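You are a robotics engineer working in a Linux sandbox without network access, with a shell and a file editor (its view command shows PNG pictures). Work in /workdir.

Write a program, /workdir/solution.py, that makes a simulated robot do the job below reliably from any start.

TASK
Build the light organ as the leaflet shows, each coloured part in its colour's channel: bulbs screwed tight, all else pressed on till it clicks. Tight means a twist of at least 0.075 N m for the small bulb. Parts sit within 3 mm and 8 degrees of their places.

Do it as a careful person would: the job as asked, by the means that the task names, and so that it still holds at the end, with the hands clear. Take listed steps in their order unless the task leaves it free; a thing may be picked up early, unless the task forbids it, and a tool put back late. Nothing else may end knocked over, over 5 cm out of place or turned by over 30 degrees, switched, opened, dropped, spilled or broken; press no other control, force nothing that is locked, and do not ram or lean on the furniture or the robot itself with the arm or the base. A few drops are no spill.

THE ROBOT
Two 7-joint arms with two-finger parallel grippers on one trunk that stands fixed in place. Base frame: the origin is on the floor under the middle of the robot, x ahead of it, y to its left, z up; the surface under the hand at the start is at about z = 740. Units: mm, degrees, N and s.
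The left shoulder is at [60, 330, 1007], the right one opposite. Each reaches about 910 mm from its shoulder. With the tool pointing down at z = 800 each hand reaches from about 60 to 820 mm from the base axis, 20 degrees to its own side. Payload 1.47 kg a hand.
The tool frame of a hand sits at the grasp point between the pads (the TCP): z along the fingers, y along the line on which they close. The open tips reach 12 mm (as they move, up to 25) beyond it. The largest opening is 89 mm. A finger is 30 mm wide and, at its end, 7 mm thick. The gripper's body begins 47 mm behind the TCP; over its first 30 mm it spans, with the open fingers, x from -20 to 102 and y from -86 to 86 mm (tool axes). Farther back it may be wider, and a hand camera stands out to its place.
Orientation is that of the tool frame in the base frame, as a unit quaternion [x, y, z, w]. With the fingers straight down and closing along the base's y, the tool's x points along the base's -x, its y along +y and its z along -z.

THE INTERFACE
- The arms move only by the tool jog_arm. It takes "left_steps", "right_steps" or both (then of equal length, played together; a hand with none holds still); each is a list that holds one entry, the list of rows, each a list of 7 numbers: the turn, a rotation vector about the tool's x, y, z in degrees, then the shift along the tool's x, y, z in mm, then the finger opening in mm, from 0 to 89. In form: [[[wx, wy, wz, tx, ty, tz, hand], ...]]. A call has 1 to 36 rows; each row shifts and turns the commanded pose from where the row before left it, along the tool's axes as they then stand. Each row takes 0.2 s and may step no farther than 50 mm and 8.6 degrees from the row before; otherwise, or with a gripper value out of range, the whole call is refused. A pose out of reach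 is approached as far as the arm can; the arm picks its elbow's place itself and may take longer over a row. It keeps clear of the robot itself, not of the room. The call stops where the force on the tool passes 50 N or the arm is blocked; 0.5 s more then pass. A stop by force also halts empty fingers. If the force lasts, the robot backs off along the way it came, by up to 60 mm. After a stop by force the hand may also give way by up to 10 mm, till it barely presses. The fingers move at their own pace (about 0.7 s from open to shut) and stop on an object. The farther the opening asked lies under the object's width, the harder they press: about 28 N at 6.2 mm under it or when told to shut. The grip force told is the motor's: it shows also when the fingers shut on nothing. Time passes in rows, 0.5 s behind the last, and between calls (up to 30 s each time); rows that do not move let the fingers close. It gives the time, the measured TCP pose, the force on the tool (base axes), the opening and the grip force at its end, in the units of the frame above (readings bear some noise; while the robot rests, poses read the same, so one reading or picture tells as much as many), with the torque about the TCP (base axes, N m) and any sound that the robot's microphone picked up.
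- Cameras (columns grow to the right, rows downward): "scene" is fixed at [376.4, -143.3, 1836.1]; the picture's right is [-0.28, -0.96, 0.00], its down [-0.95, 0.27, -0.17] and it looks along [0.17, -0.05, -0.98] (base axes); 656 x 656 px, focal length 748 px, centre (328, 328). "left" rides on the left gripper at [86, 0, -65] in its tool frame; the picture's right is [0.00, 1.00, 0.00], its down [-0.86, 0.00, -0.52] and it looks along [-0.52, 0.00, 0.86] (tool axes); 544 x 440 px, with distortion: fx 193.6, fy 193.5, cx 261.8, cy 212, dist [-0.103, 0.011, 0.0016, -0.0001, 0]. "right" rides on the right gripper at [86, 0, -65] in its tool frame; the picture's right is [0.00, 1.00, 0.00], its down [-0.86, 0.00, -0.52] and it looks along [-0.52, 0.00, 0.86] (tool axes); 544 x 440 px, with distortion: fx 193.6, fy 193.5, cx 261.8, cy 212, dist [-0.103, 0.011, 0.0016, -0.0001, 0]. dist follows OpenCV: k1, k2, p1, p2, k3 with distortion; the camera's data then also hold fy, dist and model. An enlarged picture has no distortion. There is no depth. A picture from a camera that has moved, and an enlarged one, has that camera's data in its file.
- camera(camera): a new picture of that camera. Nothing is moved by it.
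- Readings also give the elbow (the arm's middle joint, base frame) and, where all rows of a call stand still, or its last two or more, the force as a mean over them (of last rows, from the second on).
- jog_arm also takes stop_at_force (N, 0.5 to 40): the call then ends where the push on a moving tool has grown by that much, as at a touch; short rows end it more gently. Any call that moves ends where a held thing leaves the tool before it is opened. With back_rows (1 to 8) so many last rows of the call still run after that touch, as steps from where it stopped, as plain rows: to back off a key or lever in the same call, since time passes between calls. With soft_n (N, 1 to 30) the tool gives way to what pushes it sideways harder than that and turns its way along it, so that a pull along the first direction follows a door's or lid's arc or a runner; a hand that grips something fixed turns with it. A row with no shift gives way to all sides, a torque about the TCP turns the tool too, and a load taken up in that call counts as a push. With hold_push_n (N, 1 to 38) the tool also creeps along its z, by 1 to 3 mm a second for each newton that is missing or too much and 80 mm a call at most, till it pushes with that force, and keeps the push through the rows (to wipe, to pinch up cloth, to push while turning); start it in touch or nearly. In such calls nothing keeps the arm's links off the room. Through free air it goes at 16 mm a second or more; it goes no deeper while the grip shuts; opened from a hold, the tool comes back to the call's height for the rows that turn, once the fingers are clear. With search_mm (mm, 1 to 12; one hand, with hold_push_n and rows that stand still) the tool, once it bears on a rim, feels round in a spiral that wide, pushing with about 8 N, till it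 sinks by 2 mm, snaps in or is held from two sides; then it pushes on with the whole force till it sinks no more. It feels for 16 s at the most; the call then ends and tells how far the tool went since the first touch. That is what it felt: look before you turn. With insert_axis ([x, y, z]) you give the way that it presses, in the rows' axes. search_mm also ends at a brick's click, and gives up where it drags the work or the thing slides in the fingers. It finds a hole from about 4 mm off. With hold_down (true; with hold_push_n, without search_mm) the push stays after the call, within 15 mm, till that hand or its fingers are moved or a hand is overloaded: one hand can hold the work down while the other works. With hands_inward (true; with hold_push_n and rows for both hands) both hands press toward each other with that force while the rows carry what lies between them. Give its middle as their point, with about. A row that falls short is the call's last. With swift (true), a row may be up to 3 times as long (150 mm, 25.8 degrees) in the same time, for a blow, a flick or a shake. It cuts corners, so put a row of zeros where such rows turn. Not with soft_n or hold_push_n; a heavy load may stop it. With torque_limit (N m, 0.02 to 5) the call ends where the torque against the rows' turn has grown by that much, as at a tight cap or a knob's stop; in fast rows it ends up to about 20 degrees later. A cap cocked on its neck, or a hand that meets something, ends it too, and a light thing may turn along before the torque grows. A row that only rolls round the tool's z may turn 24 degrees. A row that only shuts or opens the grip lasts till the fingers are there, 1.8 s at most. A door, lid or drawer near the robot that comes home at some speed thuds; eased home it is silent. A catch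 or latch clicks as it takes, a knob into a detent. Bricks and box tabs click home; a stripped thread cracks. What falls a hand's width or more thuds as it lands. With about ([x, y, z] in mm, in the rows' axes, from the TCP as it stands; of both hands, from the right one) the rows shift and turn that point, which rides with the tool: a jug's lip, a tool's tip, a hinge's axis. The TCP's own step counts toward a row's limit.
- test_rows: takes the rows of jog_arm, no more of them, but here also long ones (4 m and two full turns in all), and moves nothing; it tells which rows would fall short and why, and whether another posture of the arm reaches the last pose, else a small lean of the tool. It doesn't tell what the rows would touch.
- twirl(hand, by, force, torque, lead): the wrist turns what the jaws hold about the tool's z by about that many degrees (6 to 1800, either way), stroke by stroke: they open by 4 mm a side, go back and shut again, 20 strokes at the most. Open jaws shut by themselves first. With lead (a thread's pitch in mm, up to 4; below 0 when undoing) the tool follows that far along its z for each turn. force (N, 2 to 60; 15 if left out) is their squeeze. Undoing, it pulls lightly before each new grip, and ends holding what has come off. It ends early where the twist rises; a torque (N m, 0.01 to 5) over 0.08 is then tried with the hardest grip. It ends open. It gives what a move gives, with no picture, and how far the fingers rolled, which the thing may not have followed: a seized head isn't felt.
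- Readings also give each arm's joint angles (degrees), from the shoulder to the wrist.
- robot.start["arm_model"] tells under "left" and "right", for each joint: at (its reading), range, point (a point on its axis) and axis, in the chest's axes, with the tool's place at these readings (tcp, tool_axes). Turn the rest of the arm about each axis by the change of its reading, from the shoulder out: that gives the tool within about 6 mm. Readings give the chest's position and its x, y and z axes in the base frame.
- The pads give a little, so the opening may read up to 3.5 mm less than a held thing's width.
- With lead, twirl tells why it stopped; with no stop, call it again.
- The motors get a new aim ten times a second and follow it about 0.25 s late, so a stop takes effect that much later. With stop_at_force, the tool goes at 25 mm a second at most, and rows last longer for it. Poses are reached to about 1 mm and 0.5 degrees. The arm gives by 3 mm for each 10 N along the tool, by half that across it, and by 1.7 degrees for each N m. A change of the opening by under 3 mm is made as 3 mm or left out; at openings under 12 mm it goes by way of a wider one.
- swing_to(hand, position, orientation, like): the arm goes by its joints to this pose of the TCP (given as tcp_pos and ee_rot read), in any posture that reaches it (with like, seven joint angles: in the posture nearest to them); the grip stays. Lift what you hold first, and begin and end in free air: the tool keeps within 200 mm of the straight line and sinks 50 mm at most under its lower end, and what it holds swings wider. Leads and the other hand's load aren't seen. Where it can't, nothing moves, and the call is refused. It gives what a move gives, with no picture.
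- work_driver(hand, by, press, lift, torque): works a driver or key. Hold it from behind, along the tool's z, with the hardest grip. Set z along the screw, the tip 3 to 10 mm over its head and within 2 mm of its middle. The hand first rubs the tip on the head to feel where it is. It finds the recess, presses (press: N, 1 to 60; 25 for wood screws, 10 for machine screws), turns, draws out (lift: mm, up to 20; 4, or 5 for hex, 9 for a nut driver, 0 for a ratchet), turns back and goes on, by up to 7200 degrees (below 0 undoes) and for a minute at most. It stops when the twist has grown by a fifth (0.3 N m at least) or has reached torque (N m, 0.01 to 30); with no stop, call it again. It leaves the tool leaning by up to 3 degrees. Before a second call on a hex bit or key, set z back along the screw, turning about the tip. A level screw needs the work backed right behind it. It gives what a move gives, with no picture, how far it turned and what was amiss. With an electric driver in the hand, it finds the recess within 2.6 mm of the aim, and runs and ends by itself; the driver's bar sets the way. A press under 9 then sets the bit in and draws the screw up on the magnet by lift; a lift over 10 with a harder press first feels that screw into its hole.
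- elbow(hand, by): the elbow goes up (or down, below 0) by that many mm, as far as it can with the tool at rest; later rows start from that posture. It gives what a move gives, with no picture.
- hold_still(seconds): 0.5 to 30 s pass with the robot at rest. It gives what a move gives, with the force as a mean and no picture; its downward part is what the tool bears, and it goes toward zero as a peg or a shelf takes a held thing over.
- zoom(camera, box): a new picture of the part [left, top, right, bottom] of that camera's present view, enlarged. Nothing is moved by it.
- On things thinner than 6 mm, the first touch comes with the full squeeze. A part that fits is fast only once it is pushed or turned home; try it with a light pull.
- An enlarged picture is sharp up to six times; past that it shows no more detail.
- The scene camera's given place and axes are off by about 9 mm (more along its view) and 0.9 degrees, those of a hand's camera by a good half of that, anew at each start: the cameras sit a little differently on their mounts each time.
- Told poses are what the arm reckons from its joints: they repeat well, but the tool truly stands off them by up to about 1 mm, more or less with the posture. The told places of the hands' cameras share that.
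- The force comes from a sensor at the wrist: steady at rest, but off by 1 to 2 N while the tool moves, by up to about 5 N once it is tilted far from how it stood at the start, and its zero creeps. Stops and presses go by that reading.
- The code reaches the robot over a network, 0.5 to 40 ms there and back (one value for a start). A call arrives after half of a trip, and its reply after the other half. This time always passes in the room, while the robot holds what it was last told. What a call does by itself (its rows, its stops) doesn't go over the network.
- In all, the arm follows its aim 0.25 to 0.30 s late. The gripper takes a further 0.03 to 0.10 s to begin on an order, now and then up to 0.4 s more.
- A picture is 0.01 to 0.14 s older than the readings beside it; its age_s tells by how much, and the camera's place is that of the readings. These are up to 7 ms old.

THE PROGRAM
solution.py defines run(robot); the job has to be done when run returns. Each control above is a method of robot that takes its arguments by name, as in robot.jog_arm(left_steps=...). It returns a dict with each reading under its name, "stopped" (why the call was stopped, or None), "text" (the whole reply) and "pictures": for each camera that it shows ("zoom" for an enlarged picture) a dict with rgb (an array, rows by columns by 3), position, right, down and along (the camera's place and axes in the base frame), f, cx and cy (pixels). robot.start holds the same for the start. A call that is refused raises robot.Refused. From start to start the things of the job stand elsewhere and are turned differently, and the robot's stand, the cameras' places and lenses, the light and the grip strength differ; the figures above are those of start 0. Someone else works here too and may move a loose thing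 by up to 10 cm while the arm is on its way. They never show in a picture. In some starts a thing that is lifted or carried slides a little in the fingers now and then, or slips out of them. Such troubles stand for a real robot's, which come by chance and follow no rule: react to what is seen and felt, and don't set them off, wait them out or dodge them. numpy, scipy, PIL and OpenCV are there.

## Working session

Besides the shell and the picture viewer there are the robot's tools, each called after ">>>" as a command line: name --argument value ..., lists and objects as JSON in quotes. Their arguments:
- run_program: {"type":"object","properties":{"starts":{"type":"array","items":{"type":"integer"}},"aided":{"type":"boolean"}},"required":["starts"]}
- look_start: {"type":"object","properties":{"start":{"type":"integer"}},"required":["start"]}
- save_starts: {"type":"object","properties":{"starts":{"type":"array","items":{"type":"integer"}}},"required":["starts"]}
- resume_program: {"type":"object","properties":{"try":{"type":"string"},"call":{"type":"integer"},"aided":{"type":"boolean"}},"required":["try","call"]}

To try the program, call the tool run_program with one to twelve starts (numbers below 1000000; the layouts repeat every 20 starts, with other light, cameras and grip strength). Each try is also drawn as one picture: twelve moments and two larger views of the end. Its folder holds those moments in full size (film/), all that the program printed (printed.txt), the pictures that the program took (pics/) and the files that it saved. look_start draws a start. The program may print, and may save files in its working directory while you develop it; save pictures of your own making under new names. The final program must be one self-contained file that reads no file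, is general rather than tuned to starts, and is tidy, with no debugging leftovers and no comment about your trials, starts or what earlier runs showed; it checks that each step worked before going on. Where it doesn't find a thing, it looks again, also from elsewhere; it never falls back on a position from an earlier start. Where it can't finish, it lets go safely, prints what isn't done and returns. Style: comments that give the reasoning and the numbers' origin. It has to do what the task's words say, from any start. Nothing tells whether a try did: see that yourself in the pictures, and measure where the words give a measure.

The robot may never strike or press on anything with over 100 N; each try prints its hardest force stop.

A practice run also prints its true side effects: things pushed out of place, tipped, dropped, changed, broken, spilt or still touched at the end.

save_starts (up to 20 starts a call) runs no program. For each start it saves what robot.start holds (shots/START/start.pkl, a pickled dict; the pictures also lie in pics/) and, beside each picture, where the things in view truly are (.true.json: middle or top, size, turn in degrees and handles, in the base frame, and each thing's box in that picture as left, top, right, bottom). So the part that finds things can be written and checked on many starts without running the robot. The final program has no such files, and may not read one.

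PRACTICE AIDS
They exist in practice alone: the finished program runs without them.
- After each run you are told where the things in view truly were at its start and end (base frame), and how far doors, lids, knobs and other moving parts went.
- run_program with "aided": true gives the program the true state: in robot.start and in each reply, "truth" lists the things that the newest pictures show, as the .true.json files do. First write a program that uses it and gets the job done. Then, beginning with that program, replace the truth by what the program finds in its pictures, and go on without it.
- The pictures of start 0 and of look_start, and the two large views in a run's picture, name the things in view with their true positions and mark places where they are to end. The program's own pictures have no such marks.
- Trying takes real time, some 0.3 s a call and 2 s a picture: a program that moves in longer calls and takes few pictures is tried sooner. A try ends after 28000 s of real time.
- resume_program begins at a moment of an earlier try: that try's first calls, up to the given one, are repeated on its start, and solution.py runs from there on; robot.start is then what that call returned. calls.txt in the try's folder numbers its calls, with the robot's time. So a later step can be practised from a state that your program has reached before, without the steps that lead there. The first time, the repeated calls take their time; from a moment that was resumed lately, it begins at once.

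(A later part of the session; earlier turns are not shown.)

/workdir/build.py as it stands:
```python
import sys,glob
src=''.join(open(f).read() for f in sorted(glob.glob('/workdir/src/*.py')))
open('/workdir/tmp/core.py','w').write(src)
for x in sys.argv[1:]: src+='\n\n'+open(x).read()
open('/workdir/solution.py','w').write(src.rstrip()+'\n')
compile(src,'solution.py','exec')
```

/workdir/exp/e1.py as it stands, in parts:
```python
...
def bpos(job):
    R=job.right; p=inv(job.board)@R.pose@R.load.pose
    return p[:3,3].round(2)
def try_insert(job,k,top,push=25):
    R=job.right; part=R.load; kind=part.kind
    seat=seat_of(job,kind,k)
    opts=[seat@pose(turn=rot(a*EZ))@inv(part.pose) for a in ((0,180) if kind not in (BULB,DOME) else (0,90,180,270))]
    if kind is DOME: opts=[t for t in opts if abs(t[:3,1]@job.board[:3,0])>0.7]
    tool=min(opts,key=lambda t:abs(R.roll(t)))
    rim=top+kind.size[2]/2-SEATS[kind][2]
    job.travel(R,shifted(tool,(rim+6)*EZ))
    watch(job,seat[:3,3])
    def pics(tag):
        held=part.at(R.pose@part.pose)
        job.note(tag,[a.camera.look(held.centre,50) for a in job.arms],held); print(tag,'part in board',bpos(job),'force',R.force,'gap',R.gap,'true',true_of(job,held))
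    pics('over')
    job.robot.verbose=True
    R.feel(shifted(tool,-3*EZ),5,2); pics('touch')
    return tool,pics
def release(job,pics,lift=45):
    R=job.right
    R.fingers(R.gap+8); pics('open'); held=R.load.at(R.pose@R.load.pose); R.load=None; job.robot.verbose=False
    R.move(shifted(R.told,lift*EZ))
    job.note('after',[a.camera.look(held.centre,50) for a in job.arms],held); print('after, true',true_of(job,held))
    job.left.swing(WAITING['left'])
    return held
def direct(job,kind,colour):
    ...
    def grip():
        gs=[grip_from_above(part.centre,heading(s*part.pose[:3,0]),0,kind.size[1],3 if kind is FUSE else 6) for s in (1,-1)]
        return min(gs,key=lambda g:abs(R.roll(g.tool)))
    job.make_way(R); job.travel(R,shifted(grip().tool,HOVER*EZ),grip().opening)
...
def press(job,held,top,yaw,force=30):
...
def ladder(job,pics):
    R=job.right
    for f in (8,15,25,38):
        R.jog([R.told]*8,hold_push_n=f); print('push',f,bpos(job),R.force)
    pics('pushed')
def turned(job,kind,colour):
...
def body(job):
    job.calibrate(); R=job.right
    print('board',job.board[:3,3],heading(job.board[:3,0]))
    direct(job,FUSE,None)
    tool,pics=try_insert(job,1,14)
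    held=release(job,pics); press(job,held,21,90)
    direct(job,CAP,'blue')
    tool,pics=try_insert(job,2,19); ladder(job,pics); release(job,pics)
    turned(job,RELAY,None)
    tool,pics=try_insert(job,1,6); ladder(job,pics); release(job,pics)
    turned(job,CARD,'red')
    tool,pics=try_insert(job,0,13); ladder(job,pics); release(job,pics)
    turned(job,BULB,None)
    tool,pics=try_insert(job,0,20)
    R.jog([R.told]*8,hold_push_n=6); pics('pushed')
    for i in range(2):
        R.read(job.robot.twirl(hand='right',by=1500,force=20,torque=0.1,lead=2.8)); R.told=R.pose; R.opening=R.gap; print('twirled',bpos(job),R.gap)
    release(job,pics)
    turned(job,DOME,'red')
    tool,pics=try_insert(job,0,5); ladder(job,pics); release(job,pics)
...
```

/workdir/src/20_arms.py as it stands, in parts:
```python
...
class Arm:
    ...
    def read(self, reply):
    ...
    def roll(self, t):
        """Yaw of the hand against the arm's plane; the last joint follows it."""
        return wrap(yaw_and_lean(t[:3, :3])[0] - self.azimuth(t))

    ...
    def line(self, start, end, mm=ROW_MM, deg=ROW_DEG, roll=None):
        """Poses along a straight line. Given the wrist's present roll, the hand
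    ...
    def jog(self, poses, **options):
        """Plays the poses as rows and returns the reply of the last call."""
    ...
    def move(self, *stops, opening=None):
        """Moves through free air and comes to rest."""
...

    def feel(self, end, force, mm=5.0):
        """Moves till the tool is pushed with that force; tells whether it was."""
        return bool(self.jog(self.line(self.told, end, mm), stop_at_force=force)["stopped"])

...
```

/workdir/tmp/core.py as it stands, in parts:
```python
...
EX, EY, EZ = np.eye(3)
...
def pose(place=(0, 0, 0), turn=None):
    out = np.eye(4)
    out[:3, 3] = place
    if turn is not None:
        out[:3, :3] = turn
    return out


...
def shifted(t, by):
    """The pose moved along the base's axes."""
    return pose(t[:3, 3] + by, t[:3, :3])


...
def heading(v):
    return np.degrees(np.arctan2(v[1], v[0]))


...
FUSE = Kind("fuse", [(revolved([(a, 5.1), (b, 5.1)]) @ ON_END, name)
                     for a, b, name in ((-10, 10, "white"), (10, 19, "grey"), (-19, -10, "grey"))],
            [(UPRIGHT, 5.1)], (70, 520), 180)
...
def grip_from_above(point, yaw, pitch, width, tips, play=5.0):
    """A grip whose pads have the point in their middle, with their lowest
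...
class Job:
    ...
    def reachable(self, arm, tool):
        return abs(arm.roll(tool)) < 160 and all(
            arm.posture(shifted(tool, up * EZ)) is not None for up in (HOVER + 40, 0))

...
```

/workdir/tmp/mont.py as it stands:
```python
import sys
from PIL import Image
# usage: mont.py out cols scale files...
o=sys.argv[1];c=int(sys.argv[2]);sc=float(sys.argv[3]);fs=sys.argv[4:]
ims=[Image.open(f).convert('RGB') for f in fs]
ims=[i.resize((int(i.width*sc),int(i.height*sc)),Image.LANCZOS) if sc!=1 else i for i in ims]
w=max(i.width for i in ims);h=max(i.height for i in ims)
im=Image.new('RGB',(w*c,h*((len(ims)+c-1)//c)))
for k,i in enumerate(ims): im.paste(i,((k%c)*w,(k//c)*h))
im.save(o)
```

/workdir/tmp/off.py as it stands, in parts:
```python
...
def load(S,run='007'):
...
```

View /workdir/tmp/a.png

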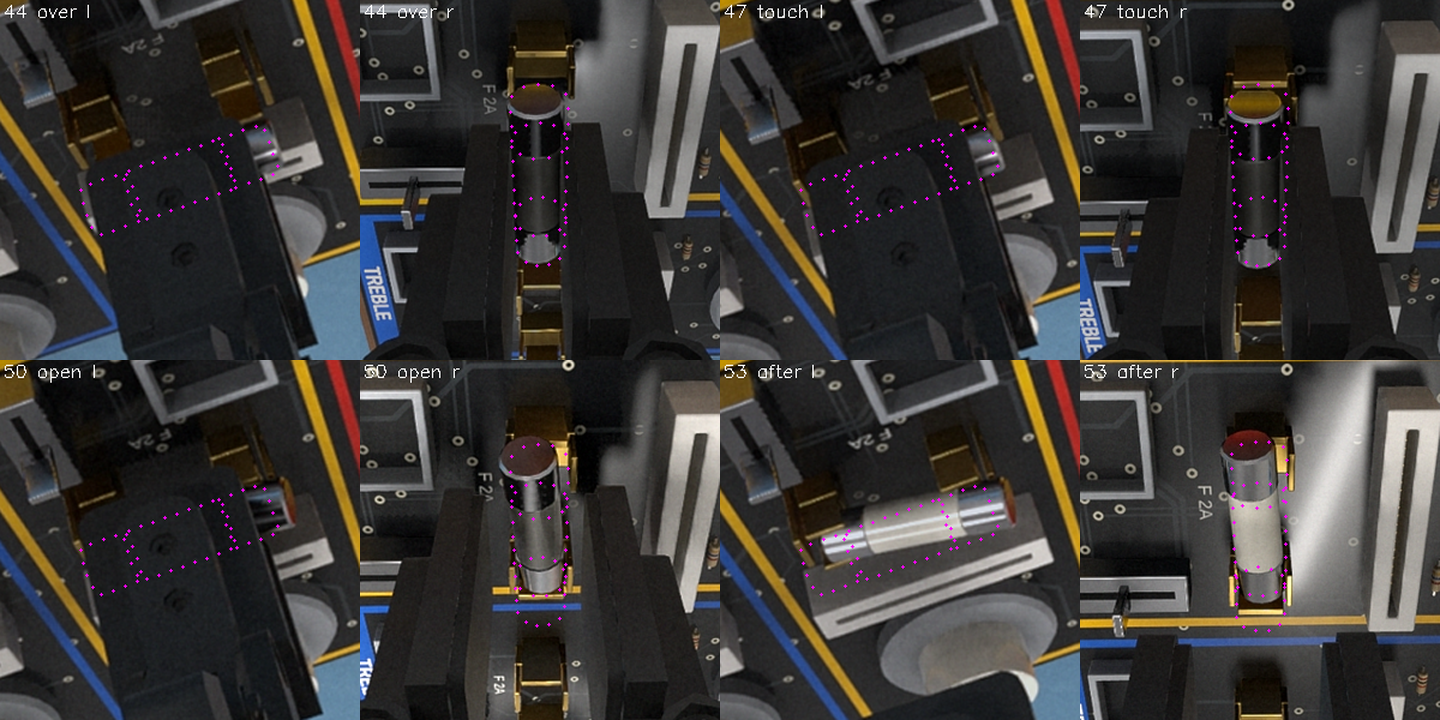

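View /workdir/tmp/b.png

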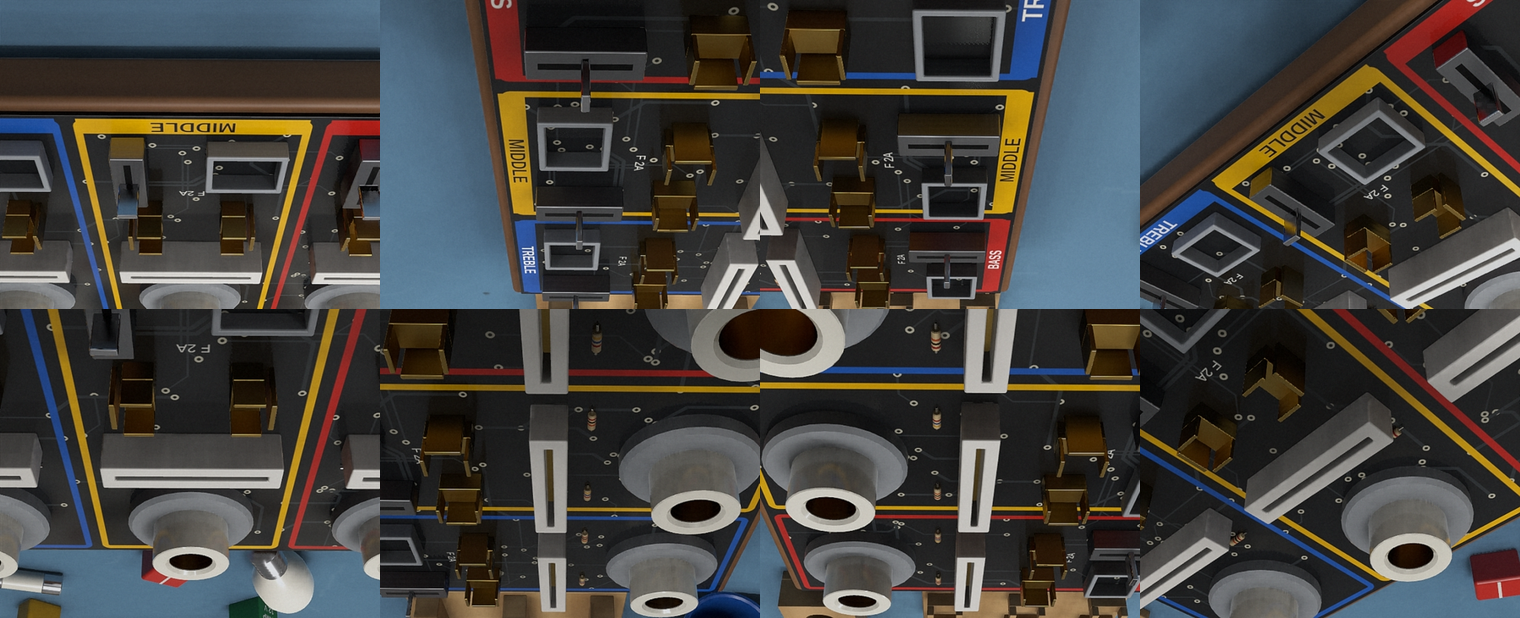

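```bash
cd /workdir && python3 - <<'EOF'
p='/workdir/src/20_arms.py'
s=open(p).read()
old=s[s.index('    def feel(self'):s.index('    def feel(self')]
s=s.replace('''    def feel(self''','''    def retreat(self, by):
        """Draws away from a touch. While pushing, the robot's aim is not where the
        tool is, so afterwards the aim is taken from the readings."""
        self.jog(self.line(self.told, shifted(self.told, by), 15) + [shifted(self.told, by)] * 2)
        self.told = self.pose

    def feel(self''')
open(p,'w').write(s)
p='/workdir/exp/e1.py'
s=open(p).read()
s=s.replace("    R.move(shifted(R.told,lift*EZ))\n","    z=R.pose[:3,3].copy(); R.retreat(lift*EZ); print('retreat',R.pose[:3,3]-z)\n")
s=s.replace("gs=[grip_from_above(part.centre,heading(s*part.pose[:3,0]),0,kind.size[1],3 if kind is FUSE else 6) for s in (1,-1)]\n        return min(gs,key=lambda g:abs(R.roll(g.tool)))",
"gs=[grip_from_above(part.centre,heading(s*part.pose[:3,0]),30 if kind is FUSE else 0,kind.size[1],1.2 if kind is FUSE else 6) for s in (1,-1)]\n        return min([g for g in gs if job.reachable(R,g.tool)],key=lambda g:abs(R.roll(g.tool)))")
s=s.replace("    tool=min(opts,key=lambda t:abs(R.roll(t)))","    tool=min([t for t in opts if job.reachable(R,t)],key=lambda t:abs(R.roll(t)))")
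s=s.replace('''    for f in (8,15,25,38):
        R.jog([R.told]*8,hold_push_n=f); print('push',f,bpos(job),R.force)
''','''    ax=(R.told[:3,:3].T@-EZ).tolist()
    R.jog([R.told]*3,hold_push_n=12,search_mm=3,insert_axis=ax); print('search',bpos(job),R.force); pics('searched')
    for f in (20,30,38):
        R.jog([R.told]*8,hold_push_n=f,insert_axis=ax); print('push',f,bpos(job),R.force)
    R.jog([R.told]*3); print('still',bpos(job),R.force)
''')
s=s.replace("    held=release(job,pics); press(job,held,21,90)\n","    ladder(job,pics); release(job,pics)\n")
open(p,'w').write(s)
EOF
python3 build.py exp/h.py exp/e1.py
```

```text
(no output)
```

>>> run_program --starts '[0]' --aided true

```text
start 0: the program ran to its end; ended at 504 s after 291 calls; force stops 5, the hardest at 74 N; side effects: none; picture: runs/010_start0/film.png
truly, at the start (base frame, mm): light organ base middle [400.0, -249.0, 761.0], turned -162.0 degrees; red filter card middle [398.0, -439.0, 745.0], turned -60.0 degrees; cartridge fuse middle [765.0, -236.0, 745.0], turned 71.0 degrees; lamp relay middle [461.0, -52.0, 748.0], turned 87.0 degrees; red fader cap middle [791.0, -313.0, 747.0], turned -89.0 degrees; small bulb middle [690.0, -128.0, 753.0], turned -99.0 degrees; red lamp dome middle [617.0, -291.0, 765.0], turned -44.0 degrees; yellow filter card middle [704.0, -197.0, 745.0], turned 173.0 degrees; cartridge fuse middle [533.0, 45.0, 745.0], turned -134.0 degrees; lamp relay middle [768.0, 53.0, 748.0], turned 80.0 degrees; yellow fader cap middle [476.0, -493.0, 747.0], turned 161.0 degrees; small bulb middle [741.0, -34.0, 753.0], turned -108.0 degrees; yellow lamp dome middle [761.0, -404.0, 765.0], turned -56.0 degrees; blue filter card middle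 [704.0, -272.0, 745.0], turned 36.0 degrees; cartridge fuse middle [595.0, 6.0, 745.0], turned -84.0 degrees; lamp relay middle [385.0, 81.0, 748.0], turned -157.0 degrees
truly, at the end (base frame, mm): light organ base middle [398.0, -249.0, 761.0], turned -162.0 degrees; red filter card middle [468.0, -231.0, 786.0], turned 18.0 degrees; cartridge fuse middle [765.0, -236.0, 745.0], turned 71.0 degrees; lamp relay middle [461.0, -52.0, 748.0], turned 87.0 degrees; red fader cap middle [791.0, -313.0, 747.0], turned -89.0 degrees; small bulb middle [690.0, -128.0, 753.0], turned -99.0 degrees; red lamp dome middle [482.0, -272.0, 796.0], turned 28.0 degrees; yellow filter card middle [704.0, -197.0, 745.0], turned 173.0 degrees; cartridge fuse middle [391.0, -226.0, 775.0], turned -162.0 degrees; lamp relay middle [768.0, 53.0, 748.0], turned 80.0 degrees; yellow fader cap middle [476.0, -493.0, 747.0], turned 161.0 degrees; small bulb middle [741.0, -34.0, 753.0], turned -108.0 degrees; yellow lamp dome middle [761.0, -404.0, 765.0], turned -56.0 degrees; blue filter card middle [704.0, -272.0, 745.0], turned 36.0 degrees; cartridge fuse middle [595.0, 6.0, 745.0], turned -84.0 degrees; lamp relay middle [396.0, -191.0, 772.0], turned -162.0 degrees
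```

```bash
cd /workdir && D=$(ls -d runs/* | tail -1); cat $D/log.txt; python3 tmp/mont.py tmp/a.png 8 0.62 $(ls $D/n0*.png | head -56)
```

```text
board [ 399.1  -249.36  761.87] -162.55170032681878
look fuse 0.782123264496984 (array([ 1.4,  1.1, -0.1]), -134.0, 0)
grasp fuse gap 10.1 of 10.2 28.3 [0.  0.3 0.4]
over part in board [  0.08 -23.85  25.33] force [0.  0.2 0.4] gap 10.1 true (array([1.1, 0.6, 0.8]), -163.0, 4)
  [45 jog_arm t=71.7] {'stop_at_force': 5} stopped in row 7 (right hand): touch
touch part in board [  0.67 -23.3   15.83] force [-0.1 -0.4 -0.9] gap 10.1 true (array([1.5, 1.3, 0.3]), -162.0, 7)
  [48 jog_arm t=73.6] {'hold_push_n': 12, 'search_mm': 3, 'insert_axis': [-0.4987469573965515, 0.0019400659622427208, 0.8667454693459575]} the right tool went since the first touch: [-1.9, -0.2, -4.0] | stops so far: 1, the hardest at 50 N | stopped in row 3 (right hand): the force on the tool passed its limit at 50 N (the readings are from after the stop); the commanded pose is now the measured one
search [  2.   -23.43  10.64] [-3.7  0.5  3. ]
searched part in board [  2.   -23.43  10.64] force [-3.7  0.5  3. ] gap 10.1 true (array([-0.2,  0.6,  2.5]), -162.0, 9)
  [51 jog_arm t=74.8] {'hold_push_n': 20, 'insert_axis': [-0.4987469573965515, 0.0019400659622427208, 0.8667454693459575]} stops so far: 2, the hardest at 52 N | stopped in row 3 (right hand): the force on the tool passed its limit at 52 N (the readings are from after the stop); the commanded pose is now the measured one
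push 20 [  1.89 -23.35  10.55] [-3.9  0.3  3.2]
  [52 jog_arm t=76.0] {'hold_push_n': 30, 'insert_axis': [-0.4987469573965515, 0.0019400659622427208, 0.8667454693459575]} stops so far: 3, the hardest at 57 N | stopped in row 3 (right hand): the force on the tool passed its limit at 57 N (the readings are from after the stop); the commanded pose is now the measured one
push 30 [  1.77 -23.44  10.37] [-4.6  0.   4.8]
  [53 jog_arm t=77.3] {'hold_push_n': 38, 'insert_axis': [-0.4987469573965515, 0.0019400659622427208, 0.8667454693459575]} stops so far: 4, the hardest at 74 N | stopped in row 3 (right hand): the force on the tool passed its limit at 74 N (the readings are from after the stop); the commanded pose is now the measured one
push 38 [  1.69 -23.59  10.21] [-4.   1.1  2.7]
  [54 jog_arm t=78.4] {} stops so far: 4, the hardest at 74 N
still [  2.18 -23.48  11.2 ] [ 0.4 -0.5 -5.1]
pushed part in board [  2.18 -23.48  11.2 ] force [ 0.4 -0.5 -5.1] gap 10.1 true (array([0. , 0.6, 1.9]), -162.0, 10)
  [57 jog_arm t=80.3] {} stops so far: 4, the hardest at 74 N
open part in board [  2.22 -23.69  10.9 ] force [-0.2  0.5  0.4] gap 17.8 true (array([0.1, 0.4, 2.2]), -162.0, 10)
  [60 jog_arm t=82.0] {} stops so far: 4, the hardest at 74 N
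retreat [ 0.3 -0.1 46. ]
after, true (array([0.1, 0.4, 2.2]), -162.0, 10)
  [63 swing_to t=85.7] {'hand': 'left', 'position': [330.0, 330.0, 930.0], 'like': [-0.03816942307029205, -39.3972185112902, 0.0, 157.01879365762116, -0.006005234006206298, 62.387078157516676, -0.0356045738263127], 'orientation': [1.0, 0.0, 0.0, 0.0]} stops so far: 4, the hardest at 74 N
  [64 jog_arm t=88.6] {} stops so far: 4, the hardest at 74 N
look blue fader cap 0.8875424017510428 (array([ 234. , -114.7,   -0.5]), -89.0, 0)
  [66 jog_arm t=89.9] {} stops so far: 4, the hardest at 74 N
  [67 jog_arm t=91.7] {'stop_at_force': 8} stops so far: 4, the hardest at 74 N
  [68 jog_arm t=93.1] {} stops so far: 4, the hardest at 74 N
grasp blue fader cap gap 19.9 of 20.0 27.4 [-0.1  0.3  0.3]
  [69 jog_arm t=94.5] {} stops so far: 4, the hardest at 74 N
  [70 jog_arm t=97.1] {} stops so far: 4, the hardest at 74 N
  [71 swing_to t=100.6] {'hand': 'left', 'position': [274.96866810330494, -87.00724130767827, 926.2678848735006], 'like': [62.54173188666529, -10.393059034063628, 0.0, 145.30273098257, 5.219375670672497, 20.23956312074946, 141.11568975098186], 'orientation': [0.7309554424416289, 0.6471924247727934, -0.0685989284280584, 0.20528101105605734]} stops so far: 4, the hardest at 74 N
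over part in board [ 91.4  -54.47  32.73] force [0.  0.3 0.2] gap 19.9 true (array([ 180.4, -268.2,  -47.6]), 161.0, 0)
  [74 jog_arm t=102.4] {'stop_at_force': 5} stops so far: 4, the hardest at 74 N | stopped in row 6 (right hand): touch
touch part in board [ 90.44 -53.85  26.73] force [0.1 0.5 0.2] gap 19.9 true (array([ 179.3, -267.9,  -41.6]), 161.0, 0)
  [77 jog_arm t=107.8] {'hold_push_n': 12, 'search_mm': 3, 'insert_axis': [0.010480525806719418, -0.002486599270424172, 0.9999419860186304]} the right tool went since the first touch: [-4.1, -1.1, -7.6] | stops so far: 4, the hardest at 74 N | stopped in row 3 (right hand): it sank and bears again, or is held from two sides; the commanded pose is now the measured one
search [ 94.4  -53.99  19.03] [0.3 0.  1.2]
searched part in board [ 94.4  -53.99  19.03] force [0.3 0.  1.2] gap 19.9 true (array([ 183.1, -266.8,  -33.9]), 161.0, 0)
  [80 jog_arm t=110.1] {'hold_push_n': 20, 'insert_axis': [0.010480525806719418, -0.002486599270424172, 0.9999419860186304]} heard: snap | stops so far: 4, the hardest at 74 N
push 20 [ 94.44 -54.16  17.63] [-6.7 -3.7 19.2]
  [81 jog_arm t=112.3] {'hold_push_n': 30, 'insert_axis': [0.010480525806719418, -0.002486599270424172, 0.9999419860186304]} stops so far: 4, the hardest at 74 N
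push 30 [ 94.46 -54.27  17.63] [-10.1  -5.7  28.7]
  [82 jog_arm t=113.9] {'hold_push_n': 38, 'insert_axis': [0.010480525806719418, -0.002486599270424172, 0.9999419860186304]} stops so far: 5, the hardest at 74 N | stopped in row 6 (right hand): the force on the tool passed its limit at 50 N (the readings are from after the stop); the commanded pose is now the measured one
push 38 [ 92.45 -54.1   10.83] [-0.5 -0.9  1.4]
  [83 jog_arm t=115.1] {} stops so far: 5, the hardest at 74 N
still [ 92.45 -54.1   10.83] [ 0.1 -0.9  0.9]
pushed part in board [ 92.45 -54.1   10.83] force [ 0.1 -0.9  0.9] gap 19.9 true (array([ 181.3, -267.5,  -25.7]), 161.0, 0)
  [86 jog_arm t=116.6] {} stops so far: 5, the hardest at 74 N
open part in board [ 92.45 -54.1   10.83] force [0.  0.3 0.5] gap 28.0 true (array([ 181.3, -267.5,  -25.7]), 161.0, 0)
  [89 jog_arm t=118.3] {} stops so far: 5, the hardest at 74 N
retreat [ 0.5  0.1 44.9]
after, true (array([ 181.3, -267.5,  -25.7]), 161.0, 0)
  [92 swing_to t=121.9] {'hand': 'left', 'position': [330.0, 330.0, 930.0], 'like': [-0.03816942307029205, -39.3972185112902, 0.0, 157.01879365762116, -0.006005234006206298, 62.387078157516676, -0.0356045738263127], 'orientation': [1.0, 0.0, 0.0, 0.0]} stops so far: 5, the hardest at 74 N
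  [93 jog_arm t=124.8] {} stops so far: 5, the hardest at 74 N
  [94 jog_arm t=131.2] {} stops so far: 5, the hardest at 74 N
look relay 0.8665062997350158 (array([ 0.8, -0.1,  0.3]), -157.0, 90)
  [96 jog_arm t=139.1] {} stops so far: 5, the hardest at 74 N
  [97 jog_arm t=140.1] {} stops so far: 5, the hardest at 74 N
  [98 jog_arm t=141.8] {'stop_at_force': 8} stops so far: 5, the hardest at 74 N
  [99 jog_arm t=143.2] {} stops so far: 5, the hardest at 74 N
grasp relay gap 18.9 of 19.0 28.4 [-0.1  0.   0.4]
  [100 jog_arm t=144.6] {} stops so far: 5, the hardest at 74 N
  [101 jog_arm t=147.6] {} stops so far: 5, the hardest at 74 N
  [102 jog_arm t=151.5] {} stops so far: 5, the hardest at 74 N
  [105 jog_arm t=153.6] {'stop_at_force': 6} stops so far: 5, the hardest at 74 N
  [106 jog_arm t=154.9] {} stops so far: 5, the hardest at 74 N
taken gap 15.7 of 15.500000000000048 [ 0.1 -0.2  0.7] [-0.4 -0.4  0.6]
  [109 jog_arm t=156.4] {} stops so far: 5, the hardest at 74 N
  [110 jog_arm t=157.8] {} stops so far: 5, the hardest at 74 N
  [113 jog_arm t=162.0] {} stops so far: 5, the hardest at 74 N
  [114 jog_arm t=164.8] {} stops so far: 5, the hardest at 74 N
  [115 swing_to t=168.0] {'hand': 'left', 'position': [353.0249569952999, -58.70100978459203, 920.2678848735006], 'like': [52.866710448297674, -6.325685187549775, 0.0, 142.29236021784925, 5.2534260681477924, 19.172482571023433, 141.24551526297222], 'orientation': [0.6724168152410578, 0.7078202597407044, -0.05063947578851226, 0.2104322930862554]} stops so far: 5, the hardest at 74 N
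over part in board [-16.   -55.69  22.21] force [-0.1 -0.1  0.3] gap 15.7 true (array([0.3, 0.4, 0.9]), -162.0, 180)
  [118 jog_arm t=169.9] {'stop_at_force': 5} stops so far: 5, the hardest at 74 N | stopped in row 6 (right hand): touch
touch part in board [-15.68 -56.    15.71] force [-0.2  0.   1.1] gap 15.7 true (array([-0.3,  0.2,  0.4]), -162.0, 180)
  [121 jog_arm t=178.0] {'hold_push_n': 12, 'search_mm': 3, 'insert_axis': [-0.004677637792914578, -0.008835538053283094, 0.9999500252372553]} the right tool went since the first touch: [-4.3, -0.2, -6.3] | stops so far: 5, the hardest at 74 N | stopped in row 3 (right hand): it sank and bears again, or is held from two sides; the commanded pose is now the measured one
search [-12.75 -57.2    9.61] [0.1 0.2 0.9]
searched part in board [-12.75 -57.2    9.61] force [0.1 0.2 0.9] gap 15.7 true (array([-0.1, -0. ,  0.5]), -162.0, 180)
  [124 jog_arm t=180.2] {'hold_push_n': 20, 'insert_axis': [-0.004677637792914578, -0.008835538053283094, 0.9999500252372553]} stops so far: 5, the hardest at 74 N
push 20 [-13.67 -57.29   9.41] [-7.  -3.3 18.2]
  [125 jog_arm t=182.4] {'hold_push_n': 30, 'insert_axis': [-0.004677637792914578, -0.008835538053283094, 0.9999500252372553]} stops so far: 5, the hardest at 74 N
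push 30 [-13.72 -57.27   9.31] [-12.4  -5.6  30.1]
  [126 jog_arm t=184.6] {'hold_push_n': 38, 'insert_axis': [-0.004677637792914578, -0.008835538053283094, 0.9999500252372553]} stops so far: 5, the hardest at 74 N
push 38 [-14.83 -57.49   6.81] [-13.5  -6.3  37.7]
  [127 jog_arm t=185.8] {} stops so far: 5, the hardest at 74 N
still [-14.83 -57.49   6.71] [-13.8  -6.4  37.9]
pushed part in board [-14.83 -57.49   6.71] force [-13.8  -6.4  37.9] gap 15.7 true (array([-1. , -0.9,  3.4]), -162.0, 180)
  [130 jog_arm t=188.3] {} stops so far: 5, the hardest at 74 N
open part in board [-14.95 -56.73   6.61] force [-0.1  0.   0.5] gap 23.4 true (array([-1.4, -0.2,  3.5]), -162.0, 180)
  [133 jog_arm t=190.0] {} stops so far: 5, the hardest at 74 N
retreat [-1.5  0.2 33. ]
after, true (array([-1.4, -0.2,  3.5]), -162.0, 180)
  [136 swing_to t=193.6] {'hand': 'left', 'position': [330.0, 330.0, 930.0], 'like': [-0.03816942307029205, -39.3972185112902, 0.0, 157.01879365762116, -0.006005234006206298, 62.387078157516676, -0.0356045738263127], 'orientation': [1.0, 0.0, 0.0, 0.0]} stops so far: 5, the hardest at 74 N
  [137 jog_arm t=197.3] {} stops so far: 5, the hardest at 74 N
fetch look red filter card 0.747190772209112 [-0.5 -0.3 -0. ] lean 0.0
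  [139 jog_arm t=198.5] {} stops so far: 5, the hardest at 74 N
  [140 jog_arm t=200.3] {'stop_at_force': 8} stops so far: 5, the hardest at 74 N
  [141 jog_arm t=201.7] {} stops so far: 5, the hardest at 74 N
grasp red filter card gap 42.0 of 42.5 27.7 [-0.2  0.2  0.4]
  [142 jog_arm t=203.1] {} stops so far: 5, the hardest at 74 N
  [143 jog_arm t=206.8] {} stops so far: 5, the hardest at 74 N
  [144 jog_arm t=208.3] {'stop_at_force': 5} stops so far: 5, the hardest at 74 N
  [145 jog_arm t=209.7] {} stops so far: 5, the hardest at 74 N
  [146 jog_arm t=211.1] {} stops so far: 5, the hardest at 74 N
  [147 jog_arm t=214.9] {} stops so far: 5, the hardest at 74 N
  [148 jog_arm t=218.6] {} stops so far: 5, the hardest at 74 N
look red filter card 0.8235103412521214 (array([-0.3, -0.1,  0.1]), -60.0, 84)
  [150 jog_arm t=219.9] {} stops so far: 5, the hardest at 74 N
  [151 jog_arm t=221.6] {'stop_at_force': 8} stops so far: 5, the hardest at 74 N
  [152 jog_arm t=223.0] {} stops so far: 5, the hardest at 74 N
grasp red filter card gap 44.1 of 44.0 27.9 [-0.1 -0.3  0.2]
  [153 jog_arm t=224.4] {} stops so far: 5, the hardest at 74 N
  [154 jog_arm t=227.8] {} stops so far: 5, the hardest at 74 N
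  [155 jog_arm t=232.1] {} stops so far: 5, the hardest at 74 N
  [158 jog_arm t=234.4] {'stop_at_force': 6} stops so far: 5, the hardest at 74 N
  [159 jog_arm t=235.7] {} stops so far: 5, the hardest at 74 N
taken gap 11.9 of 12.000000000000062 [-0.7  1.5  1.4] [-0.2 -0.3  0.5]
  [162 jog_arm t=237.2] {} stops so far: 5, the hardest at 74 N
  [163 jog_arm t=238.6] {} stops so far: 5, the hardest at 74 N
  [166 jog_arm t=242.8] {} stops so far: 5, the hardest at 74 N
  [167 jog_arm t=245.6] {} stops so far: 5, the hardest at 74 N
  [168 swing_to t=249.5] {'hand': 'left', 'position': [417.6313366289343, -102.71010295978778, 934.2678848735006], 'like': [50.21044638372825, 5.4054638095736305, 0.0, 125.93638703822995, 3.901498834271378, 23.760558834377516, 143.03331803065547], 'orientation': [0.6529948633475064, 0.7257765509852854, -0.04492018594031196, 0.21172690754073473]} stops so far: 5, the hardest at 74 N
over part in board [-71.88   5.64  40.04] force [-0.2  0.1  0.4] gap 11.9 true (array([-0.4,  0.2,  0.1]), 18.0, 0)
  [171 jog_arm t=251.3] {'stop_at_force': 5} stops so far: 5, the hardest at 74 N | stopped in row 6 (right hand): touch
touch part in board [-72.06   5.18  34.04] force [-0.3  0.1  0.9] gap 11.9 true (array([ 0.6, -0.3,  0.1]), 18.0, 0)
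  [174 jog_arm t=256.3] {'hold_push_n': 12, 'search_mm': 3, 'insert_axis': [0.002281711283462597, -0.0016732549412059046, 0.9999959969977481]} the right tool went since the first touch: [-2.5, 2.0, -5.5] | stops so far: 5, the hardest at 74 N | stopped in row 3 (right hand): it sank and bears again, or is held from two sides; the commanded pose is now the measured one
search [-70.5    2.62  28.25] [0.8 0.2 0.6]
searched part in board [-70.5    2.62  28.25] force [0.8 0.2 0.6] gap 11.9 true (array([-0.1, -0.3,  0.9]), 18.0, 1)
  [177 jog_arm t=258.6] {'hold_push_n': 20, 'insert_axis': [0.002281711283462597, -0.0016732549412059046, 0.9999959969977481]} heard: snap | stops so far: 5, the hardest at 74 N
push 20 [-70.9    2.83  24.05] [-9.5 -2.2 20.8]
  [178 jog_arm t=260.7] {'hold_push_n': 30, 'insert_axis': [0.002281711283462597, -0.0016732549412059046, 0.9999959969977481]} stops so far: 5, the hardest at 74 N
push 30 [-70.95   2.75  24.05] [-14.   -3.2  30. ]
  [179 jog_arm t=262.9] {'hold_push_n': 38, 'insert_axis': [0.002281711283462597, -0.0016732549412059046, 0.9999959969977481]} stops so far: 5, the hardest at 74 N
push 38 [-71.67   3.04  20.85] [-16.3  -3.9  35.8]
  [180 jog_arm t=264.1] {} stops so far: 5, the hardest at 74 N
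still [-71.77   3.07  20.85] [-16.3  -4.1  35.8]
pushed part in board [-71.77   3.07  20.85] force [-16.3  -4.1  35.8] gap 11.9 true (array([-1.5, -0.2,  3.3]), 18.0, 0)
  [183 jog_arm t=266.4] {} stops so far: 5, the hardest at 74 N
open part in board [-71.58   3.17  20.85] force [-0.1  0.2  0.4] gap 19.6 true (array([-1.3, -0.1,  3.3]), 18.0, 0)
  [186 jog_arm t=268.1] {} stops so far: 5, the hardest at 74 N
retreat [-0.8 -0.6 28.5]
after, true (array([-1.3, -0.1,  3.3]), 18.0, 0)
  [189 swing_to t=271.8] {'hand': 'left', 'position': [330.0, 330.0, 930.0], 'like': [-0.03816942307029205, -39.3972185112902, 0.0, 157.01879365762116, -0.006005234006206298, 62.387078157516676, -0.0356045738263127], 'orientation': [1.0, 0.0, 0.0, 0.0]} stops so far: 5, the hardest at 74 N
  [190 jog_arm t=274.5] {} stops so far: 5, the hardest at 74 N
fetch look bulb 0.7876623660854737 [-0.9 -0.4  0. ] lean 0.0
  [192 jog_arm t=275.8] {} stops so far: 5, the hardest at 74 N
  [193 jog_arm t=277.6] {'stop_at_force': 8} stops so far: 5, the hardest at 74 N
  [194 jog_arm t=278.9] {} stops so far: 5, the hardest at 74 N
grasp bulb gap 25.5 of 26.0 27.8 [-0.2  0.2  0.6]
  [195 jog_arm t=280.3] {} stops so far: 5, the hardest at 74 N
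  [196 jog_arm t=283.4] {} stops so far: 5, the hardest at 74 N
  [197 jog_arm t=284.9] {'stop_at_force': 5} stops so far: 5, the hardest at 74 N
  [198 jog_arm t=286.3] {} stops so far: 5, the hardest at 74 N
  [199 jog_arm t=287.7] {} stops so far: 5, the hardest at 74 N
  [200 jog_arm t=291.5] {} stops so far: 5, the hardest at 74 N
  [201 jog_arm t=297.4] {} stops so far: 5, the hardest at 74 N
look bulb 0.7233344872851167 (array([ 307.7, -106.7,   -0. ]), -99.0, 90)
  [203 jog_arm t=298.7] {} stops so far: 5, the hardest at 74 N
  [204 jog_arm t=300.4] {'stop_at_force': 8} stops so far: 5, the hardest at 74 N
  [205 jog_arm t=301.8] {} stops so far: 5, the hardest at 74 N
grasp bulb gap 13.3 of 13.0 27.8 [ 0.1 -0.2  1.1]
  [206 jog_arm t=303.2] {} stops so far: 5, the hardest at 74 N
  [207 jog_arm t=311.1] {} stops so far: 5, the hardest at 74 N
  [208 jog_arm t=314.7] {} stops so far: 5, the hardest at 74 N
  [211 jog_arm t=317.6] {'stop_at_force': 6} stops so far: 5, the hardest at 74 N
  [212 jog_arm t=319.2] {} stops so far: 5, the hardest at 74 N
taken gap 25.5 of 26.00000000000007 [-0.3 -0.6  0.7] [ 0.2 -0.2  0.7]
  [215 jog_arm t=320.6] {} stops so far: 5, the hardest at 74 N
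  [216 jog_arm t=322.0] {} stops so far: 5, the hardest at 74 N
  [219 jog_arm t=326.2] {} stops so far: 5, the hardest at 74 N
  [220 jog_arm t=329.0] {} stops so far: 5, the hardest at 74 N
  [221 swing_to t=332.5] {'hand': 'left', 'position': [432.9507851313174, -142.79236342793936, 943.2678848735006], 'like': [51.48051343799892, 11.696268091472055, 0.0, 116.07924280955737, 3.258357061082136, 27.311700774150165, 143.89028010315513], 'orientation': [0.6597231067714981, 0.7196661141877443, -0.046889288603359704, 0.21129955299513967]} stops so far: 5, the hardest at 74 N
over part in board [-71.53  48.61  52.33] force [ 0.1 -0.1  0.3] gap 25.5 true (array([208.1, 146.3, -61.2]), -99.0, 90)
  [224 jog_arm t=334.4] {'stop_at_force': 5} stops so far: 5, the hardest at 74 N | stopped in row 6 (right hand): touch
touch part in board [-71.87  47.67  45.53] force [-0.5  0.2  1. ] gap 25.5 true (array([208. , 145.3, -54.4]), -99.0, 90)
  [227 jog_arm t=336.7] {'hold_push_n': 6} stops so far: 5, the hardest at 74 N
pushed part in board [-71.18  46.84  41.43] force [-1.5  2.6  0.4] gap 25.5 true (array([208.9, 144.7, -50.3]), -99.0, 90)
  [230 twirl t=406.7] {'hand': 'right', 'by': 1500, 'force': 20, 'torque': 0.1, 'lead': 2.8} stops so far: 5, the hardest at 74 N | fingers rolled: 1009.0 | strokes: 8 | stopped: the twist at the wrist rose to the torque asked for
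twirled [-70.98  45.88  34.12] 38.5
  [231 twirl t=418.2] {'hand': 'right', 'by': 1500, 'force': 20, 'torque': 0.1, 'lead': 2.8} stops so far: 5, the hardest at 74 N | fingers rolled: 0.0 | strokes: 2 | stopped: the twist at the wrist rose to the torque asked for
twirled [-71.08  45.55  34.12] 38.5
  [232 jog_arm t=419.6] {} stops so far: 5, the hardest at 74 N
open part in board [-71.08  45.55  34.12] force [-0.2  0.1  0.4] gap 46.5 true (array([209.4, 143.5, -43. ]), -99.0, 90)
  [235 jog_arm t=421.2] {} stops so far: 5, the hardest at 74 N
retreat [ 0.1  0.1 45.2]
after, true (array([209.4, 143.5, -43. ]), -99.0, 90)
  [238 swing_to t=425.0] {'hand': 'left', 'position': [330.0, 330.0, 930.0], 'like': [-0.03816942307029205, -39.3972185112902, 0.0, 157.01879365762116, -0.006005234006206298, 62.387078157516676, -0.0356045738263127], 'orientation': [1.0, 0.0, 0.0, 0.0]} stops so far: 5, the hardest at 74 N
  [239 jog_arm t=427.8] {} stops so far: 5, the hardest at 74 N
fetch look red dome 0.9221005838119933 [-1.3  0.4 -0. ] lean 0.0
  [241 jog_arm t=429.1] {} stops so far: 5, the hardest at 74 N
  [242 jog_arm t=430.9] {'stop_at_force': 8} stops so far: 5, the hardest at 74 N
  [243 jog_arm t=432.2] {} stops so far: 5, the hardest at 74 N
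grasp red dome gap 49.7 of 50.0 27.7 [-0.2  0.3  0.3]
  [244 jog_arm t=433.6] {} stops so far: 5, the hardest at 74 N
  [245 jog_arm t=436.9] {} stops so far: 5, the hardest at 74 N
  [246 jog_arm t=439.0] {'stop_at_force': 5} stops so far: 5, the hardest at 74 N | stopped in row 5 (right hand): touch
  [247 jog_arm t=440.3] {} stops so far: 5, the hardest at 74 N
  [248 jog_arm t=441.7] {} stops so far: 5, the hardest at 74 N
  [249 jog_arm t=445.6] {} stops so far: 5, the hardest at 74 N
  [250 jog_arm t=449.4] {} stops so far: 5, the hardest at 74 N
look red dome 0.9603562587372443 (array([ 0.7, -1.1,  0. ]), 166.0, 90)
  [252 jog_arm t=450.7] {} stops so far: 5, the hardest at 74 N
  [253 jog_arm t=452.5] {'stop_at_force': 8} stops so far: 5, the hardest at 74 N
  [254 jog_arm t=454.1] {} stops so far: 5, the hardest at 74 N
grasp red dome gap 49.7 of 50.0 27.8 [-0.1  0.6  3.4]
  [255 jog_arm t=455.4] {} stops so far: 5, the hardest at 74 N
  [256 jog_arm t=458.3] {} stops so far: 5, the hardest at 74 N
  [257 jog_arm t=461.9] {} stops so far: 5, the hardest at 74 N
  [260 jog_arm t=465.0] {'stop_at_force': 6} stops so far: 5, the hardest at 74 N
  [261 jog_arm t=466.6] {} stops so far: 5, the hardest at 74 N
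taken gap 49.7 of 50.00000000000004 [1.  0.6 0.7] [ 0.  -0.5  0.2]
  [264 jog_arm t=468.1] {} stops so far: 5, the hardest at 74 N
  [265 jog_arm t=469.4] {} stops so far: 5, the hardest at 74 N
  [268 jog_arm t=473.6] {} stops so far: 5, the hardest at 74 N
  [269 jog_arm t=477.4] {} stops so far: 5, the hardest at 74 N
  [270 swing_to t=481.3] {'hand': 'left', 'position': [432.9507851313174, -142.79236342793936, 943.7678848735006], 'like': [51.47922797848702, 11.655561614614257, 0.0, 116.04395873941785, 3.251279328469708, 27.387650351527576, 143.8973669632521], 'orientation': [0.6597231067714981, 0.7196661141877443, -0.046889288603359704, 0.21129955299513967]} stops so far: 5, the hardest at 74 N
over part in board [-72.53  47.67  44.81] force [-0.1 -0.1  0.2] gap 49.7 true (array([-0.6,  1.1,  1.3]), 23.0, 1)
  [273 jog_arm t=483.5] {'stop_at_force': 5} stops so far: 5, the hardest at 74 N | stopped in row 7 (right hand): touch
touch part in board [-71.28  46.96  34.01] force [-1.  -0.1  1.2] gap 49.7 true (array([-0.2,  0.8,  1.1]), 23.0, 1)
  [276 jog_arm t=488.2] {'hold_push_n': 12, 'search_mm': 3, 'insert_axis': [-0.004745471096039772, -0.006441997019075913, 0.9999679900769238]} the right tool went since the first touch: [-0.6, -0.1, -1.1] | heard: snap | stops so far: 5, the hardest at 74 N | stopped in row 3 (right hand): it sank and bears again, or is held from two sides; the commanded pose is now the measured one
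search [-71.08  47.09  32.52] [-1.3 -0.3  1.6]
searched part in board [-71.08  47.09  32.52] force [-1.3 -0.3  1.6] gap 49.7 true (array([-0. ,  1. ,  1.6]), 23.0, 0)
  [279 jog_arm t=490.5] {'hold_push_n': 20, 'insert_axis': [-0.004745471096039772, -0.006441997019075913, 0.9999679900769238]} stops so far: 5, the hardest at 74 N
push 20 [-71.19  47.11  32.31] [-9.5 -1.6 20. ]
  [280 jog_arm t=492.7] {'hold_push_n': 30, 'insert_axis': [-0.004745471096039772, -0.006441997019075913, 0.9999679900769238]} stops so far: 5, the hardest at 74 N
push 30 [-71.52  48.17  21.62] [-10.5  -1.9  22.4]
  [281 jog_arm t=494.9] {'hold_push_n': 38, 'insert_axis': [-0.004745471096039772, -0.006441997019075913, 0.9999679900769238]} stops so far: 5, the hardest at 74 N
push 38 [-71.75  47.88  -1.99] [-9.6 -1.6 25.4]
  [282 jog_arm t=496.0] {} stops so far: 5, the hardest at 74 N
still [-71.75  47.88  -1.99] [-9.7 -1.8 25.6]
pushed part in board [-71.75  47.88  -1.99] force [-9.7 -1.8 25.6] gap 48.6 true (array([ 0.1,  1.5, 36.1]), 28.0, 0)
  [285 jog_arm t=498.4] {} stops so far: 5, the hardest at 74 N
open part in board [-71.62  47.95  -1.99] force [0.1 0.3 0.5] gap 56.3 true (array([ 0.2,  1.6, 36.1]), 28.0, 0)
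  [288 jog_arm t=500.1] {} stops so far: 5, the hardest at 74 N
retreat [-0.6  0.8 35.5]
after, true (array([ 0.2,  1.6, 36.1]), 28.0, 0)
  [291 swing_to t=503.8] {'hand': 'left', 'position': [330.0, 330.0, 930.0], 'like': [-0.03816942307029205, -39.3972185112902, 0.0, 157.01879365762116, -0.006005234006206298, 62.387078157516676, -0.0356045738263127], 'orientation': [1.0, 0.0, 0.0, 0.0]} stops so far: 5, the hardest at 74 N
```

```bash
cd /workdir && python3 - <<'EOF'
import pickle,cv2,numpy as np
N=pickle.load(open('runs/010_start0/notes.pkl','rb'))
sel=[i for i,n in enumerate(N) if (n['tag'] in('taken','both') ) or (n['tag']=='over' and n['cam']=='right') or (n['tag']=='after' and n['cam']=='right')]
ims=[cv2.resize(cv2.imread(f'runs/010_start0/n{i:03d}.png'),(245,245),interpolation=cv2.INTER_AREA) for i in sel]
ims=ims[4:]+ims[:4]
while len(ims)%6: ims.append(ims[0]*0)
cv2.imwrite('tmp/a.png',np.vstack([np.hstack(ims[i:i+6]) for i in range(0,len(ims),6)]))
EOF
```

```text
(no output)
```

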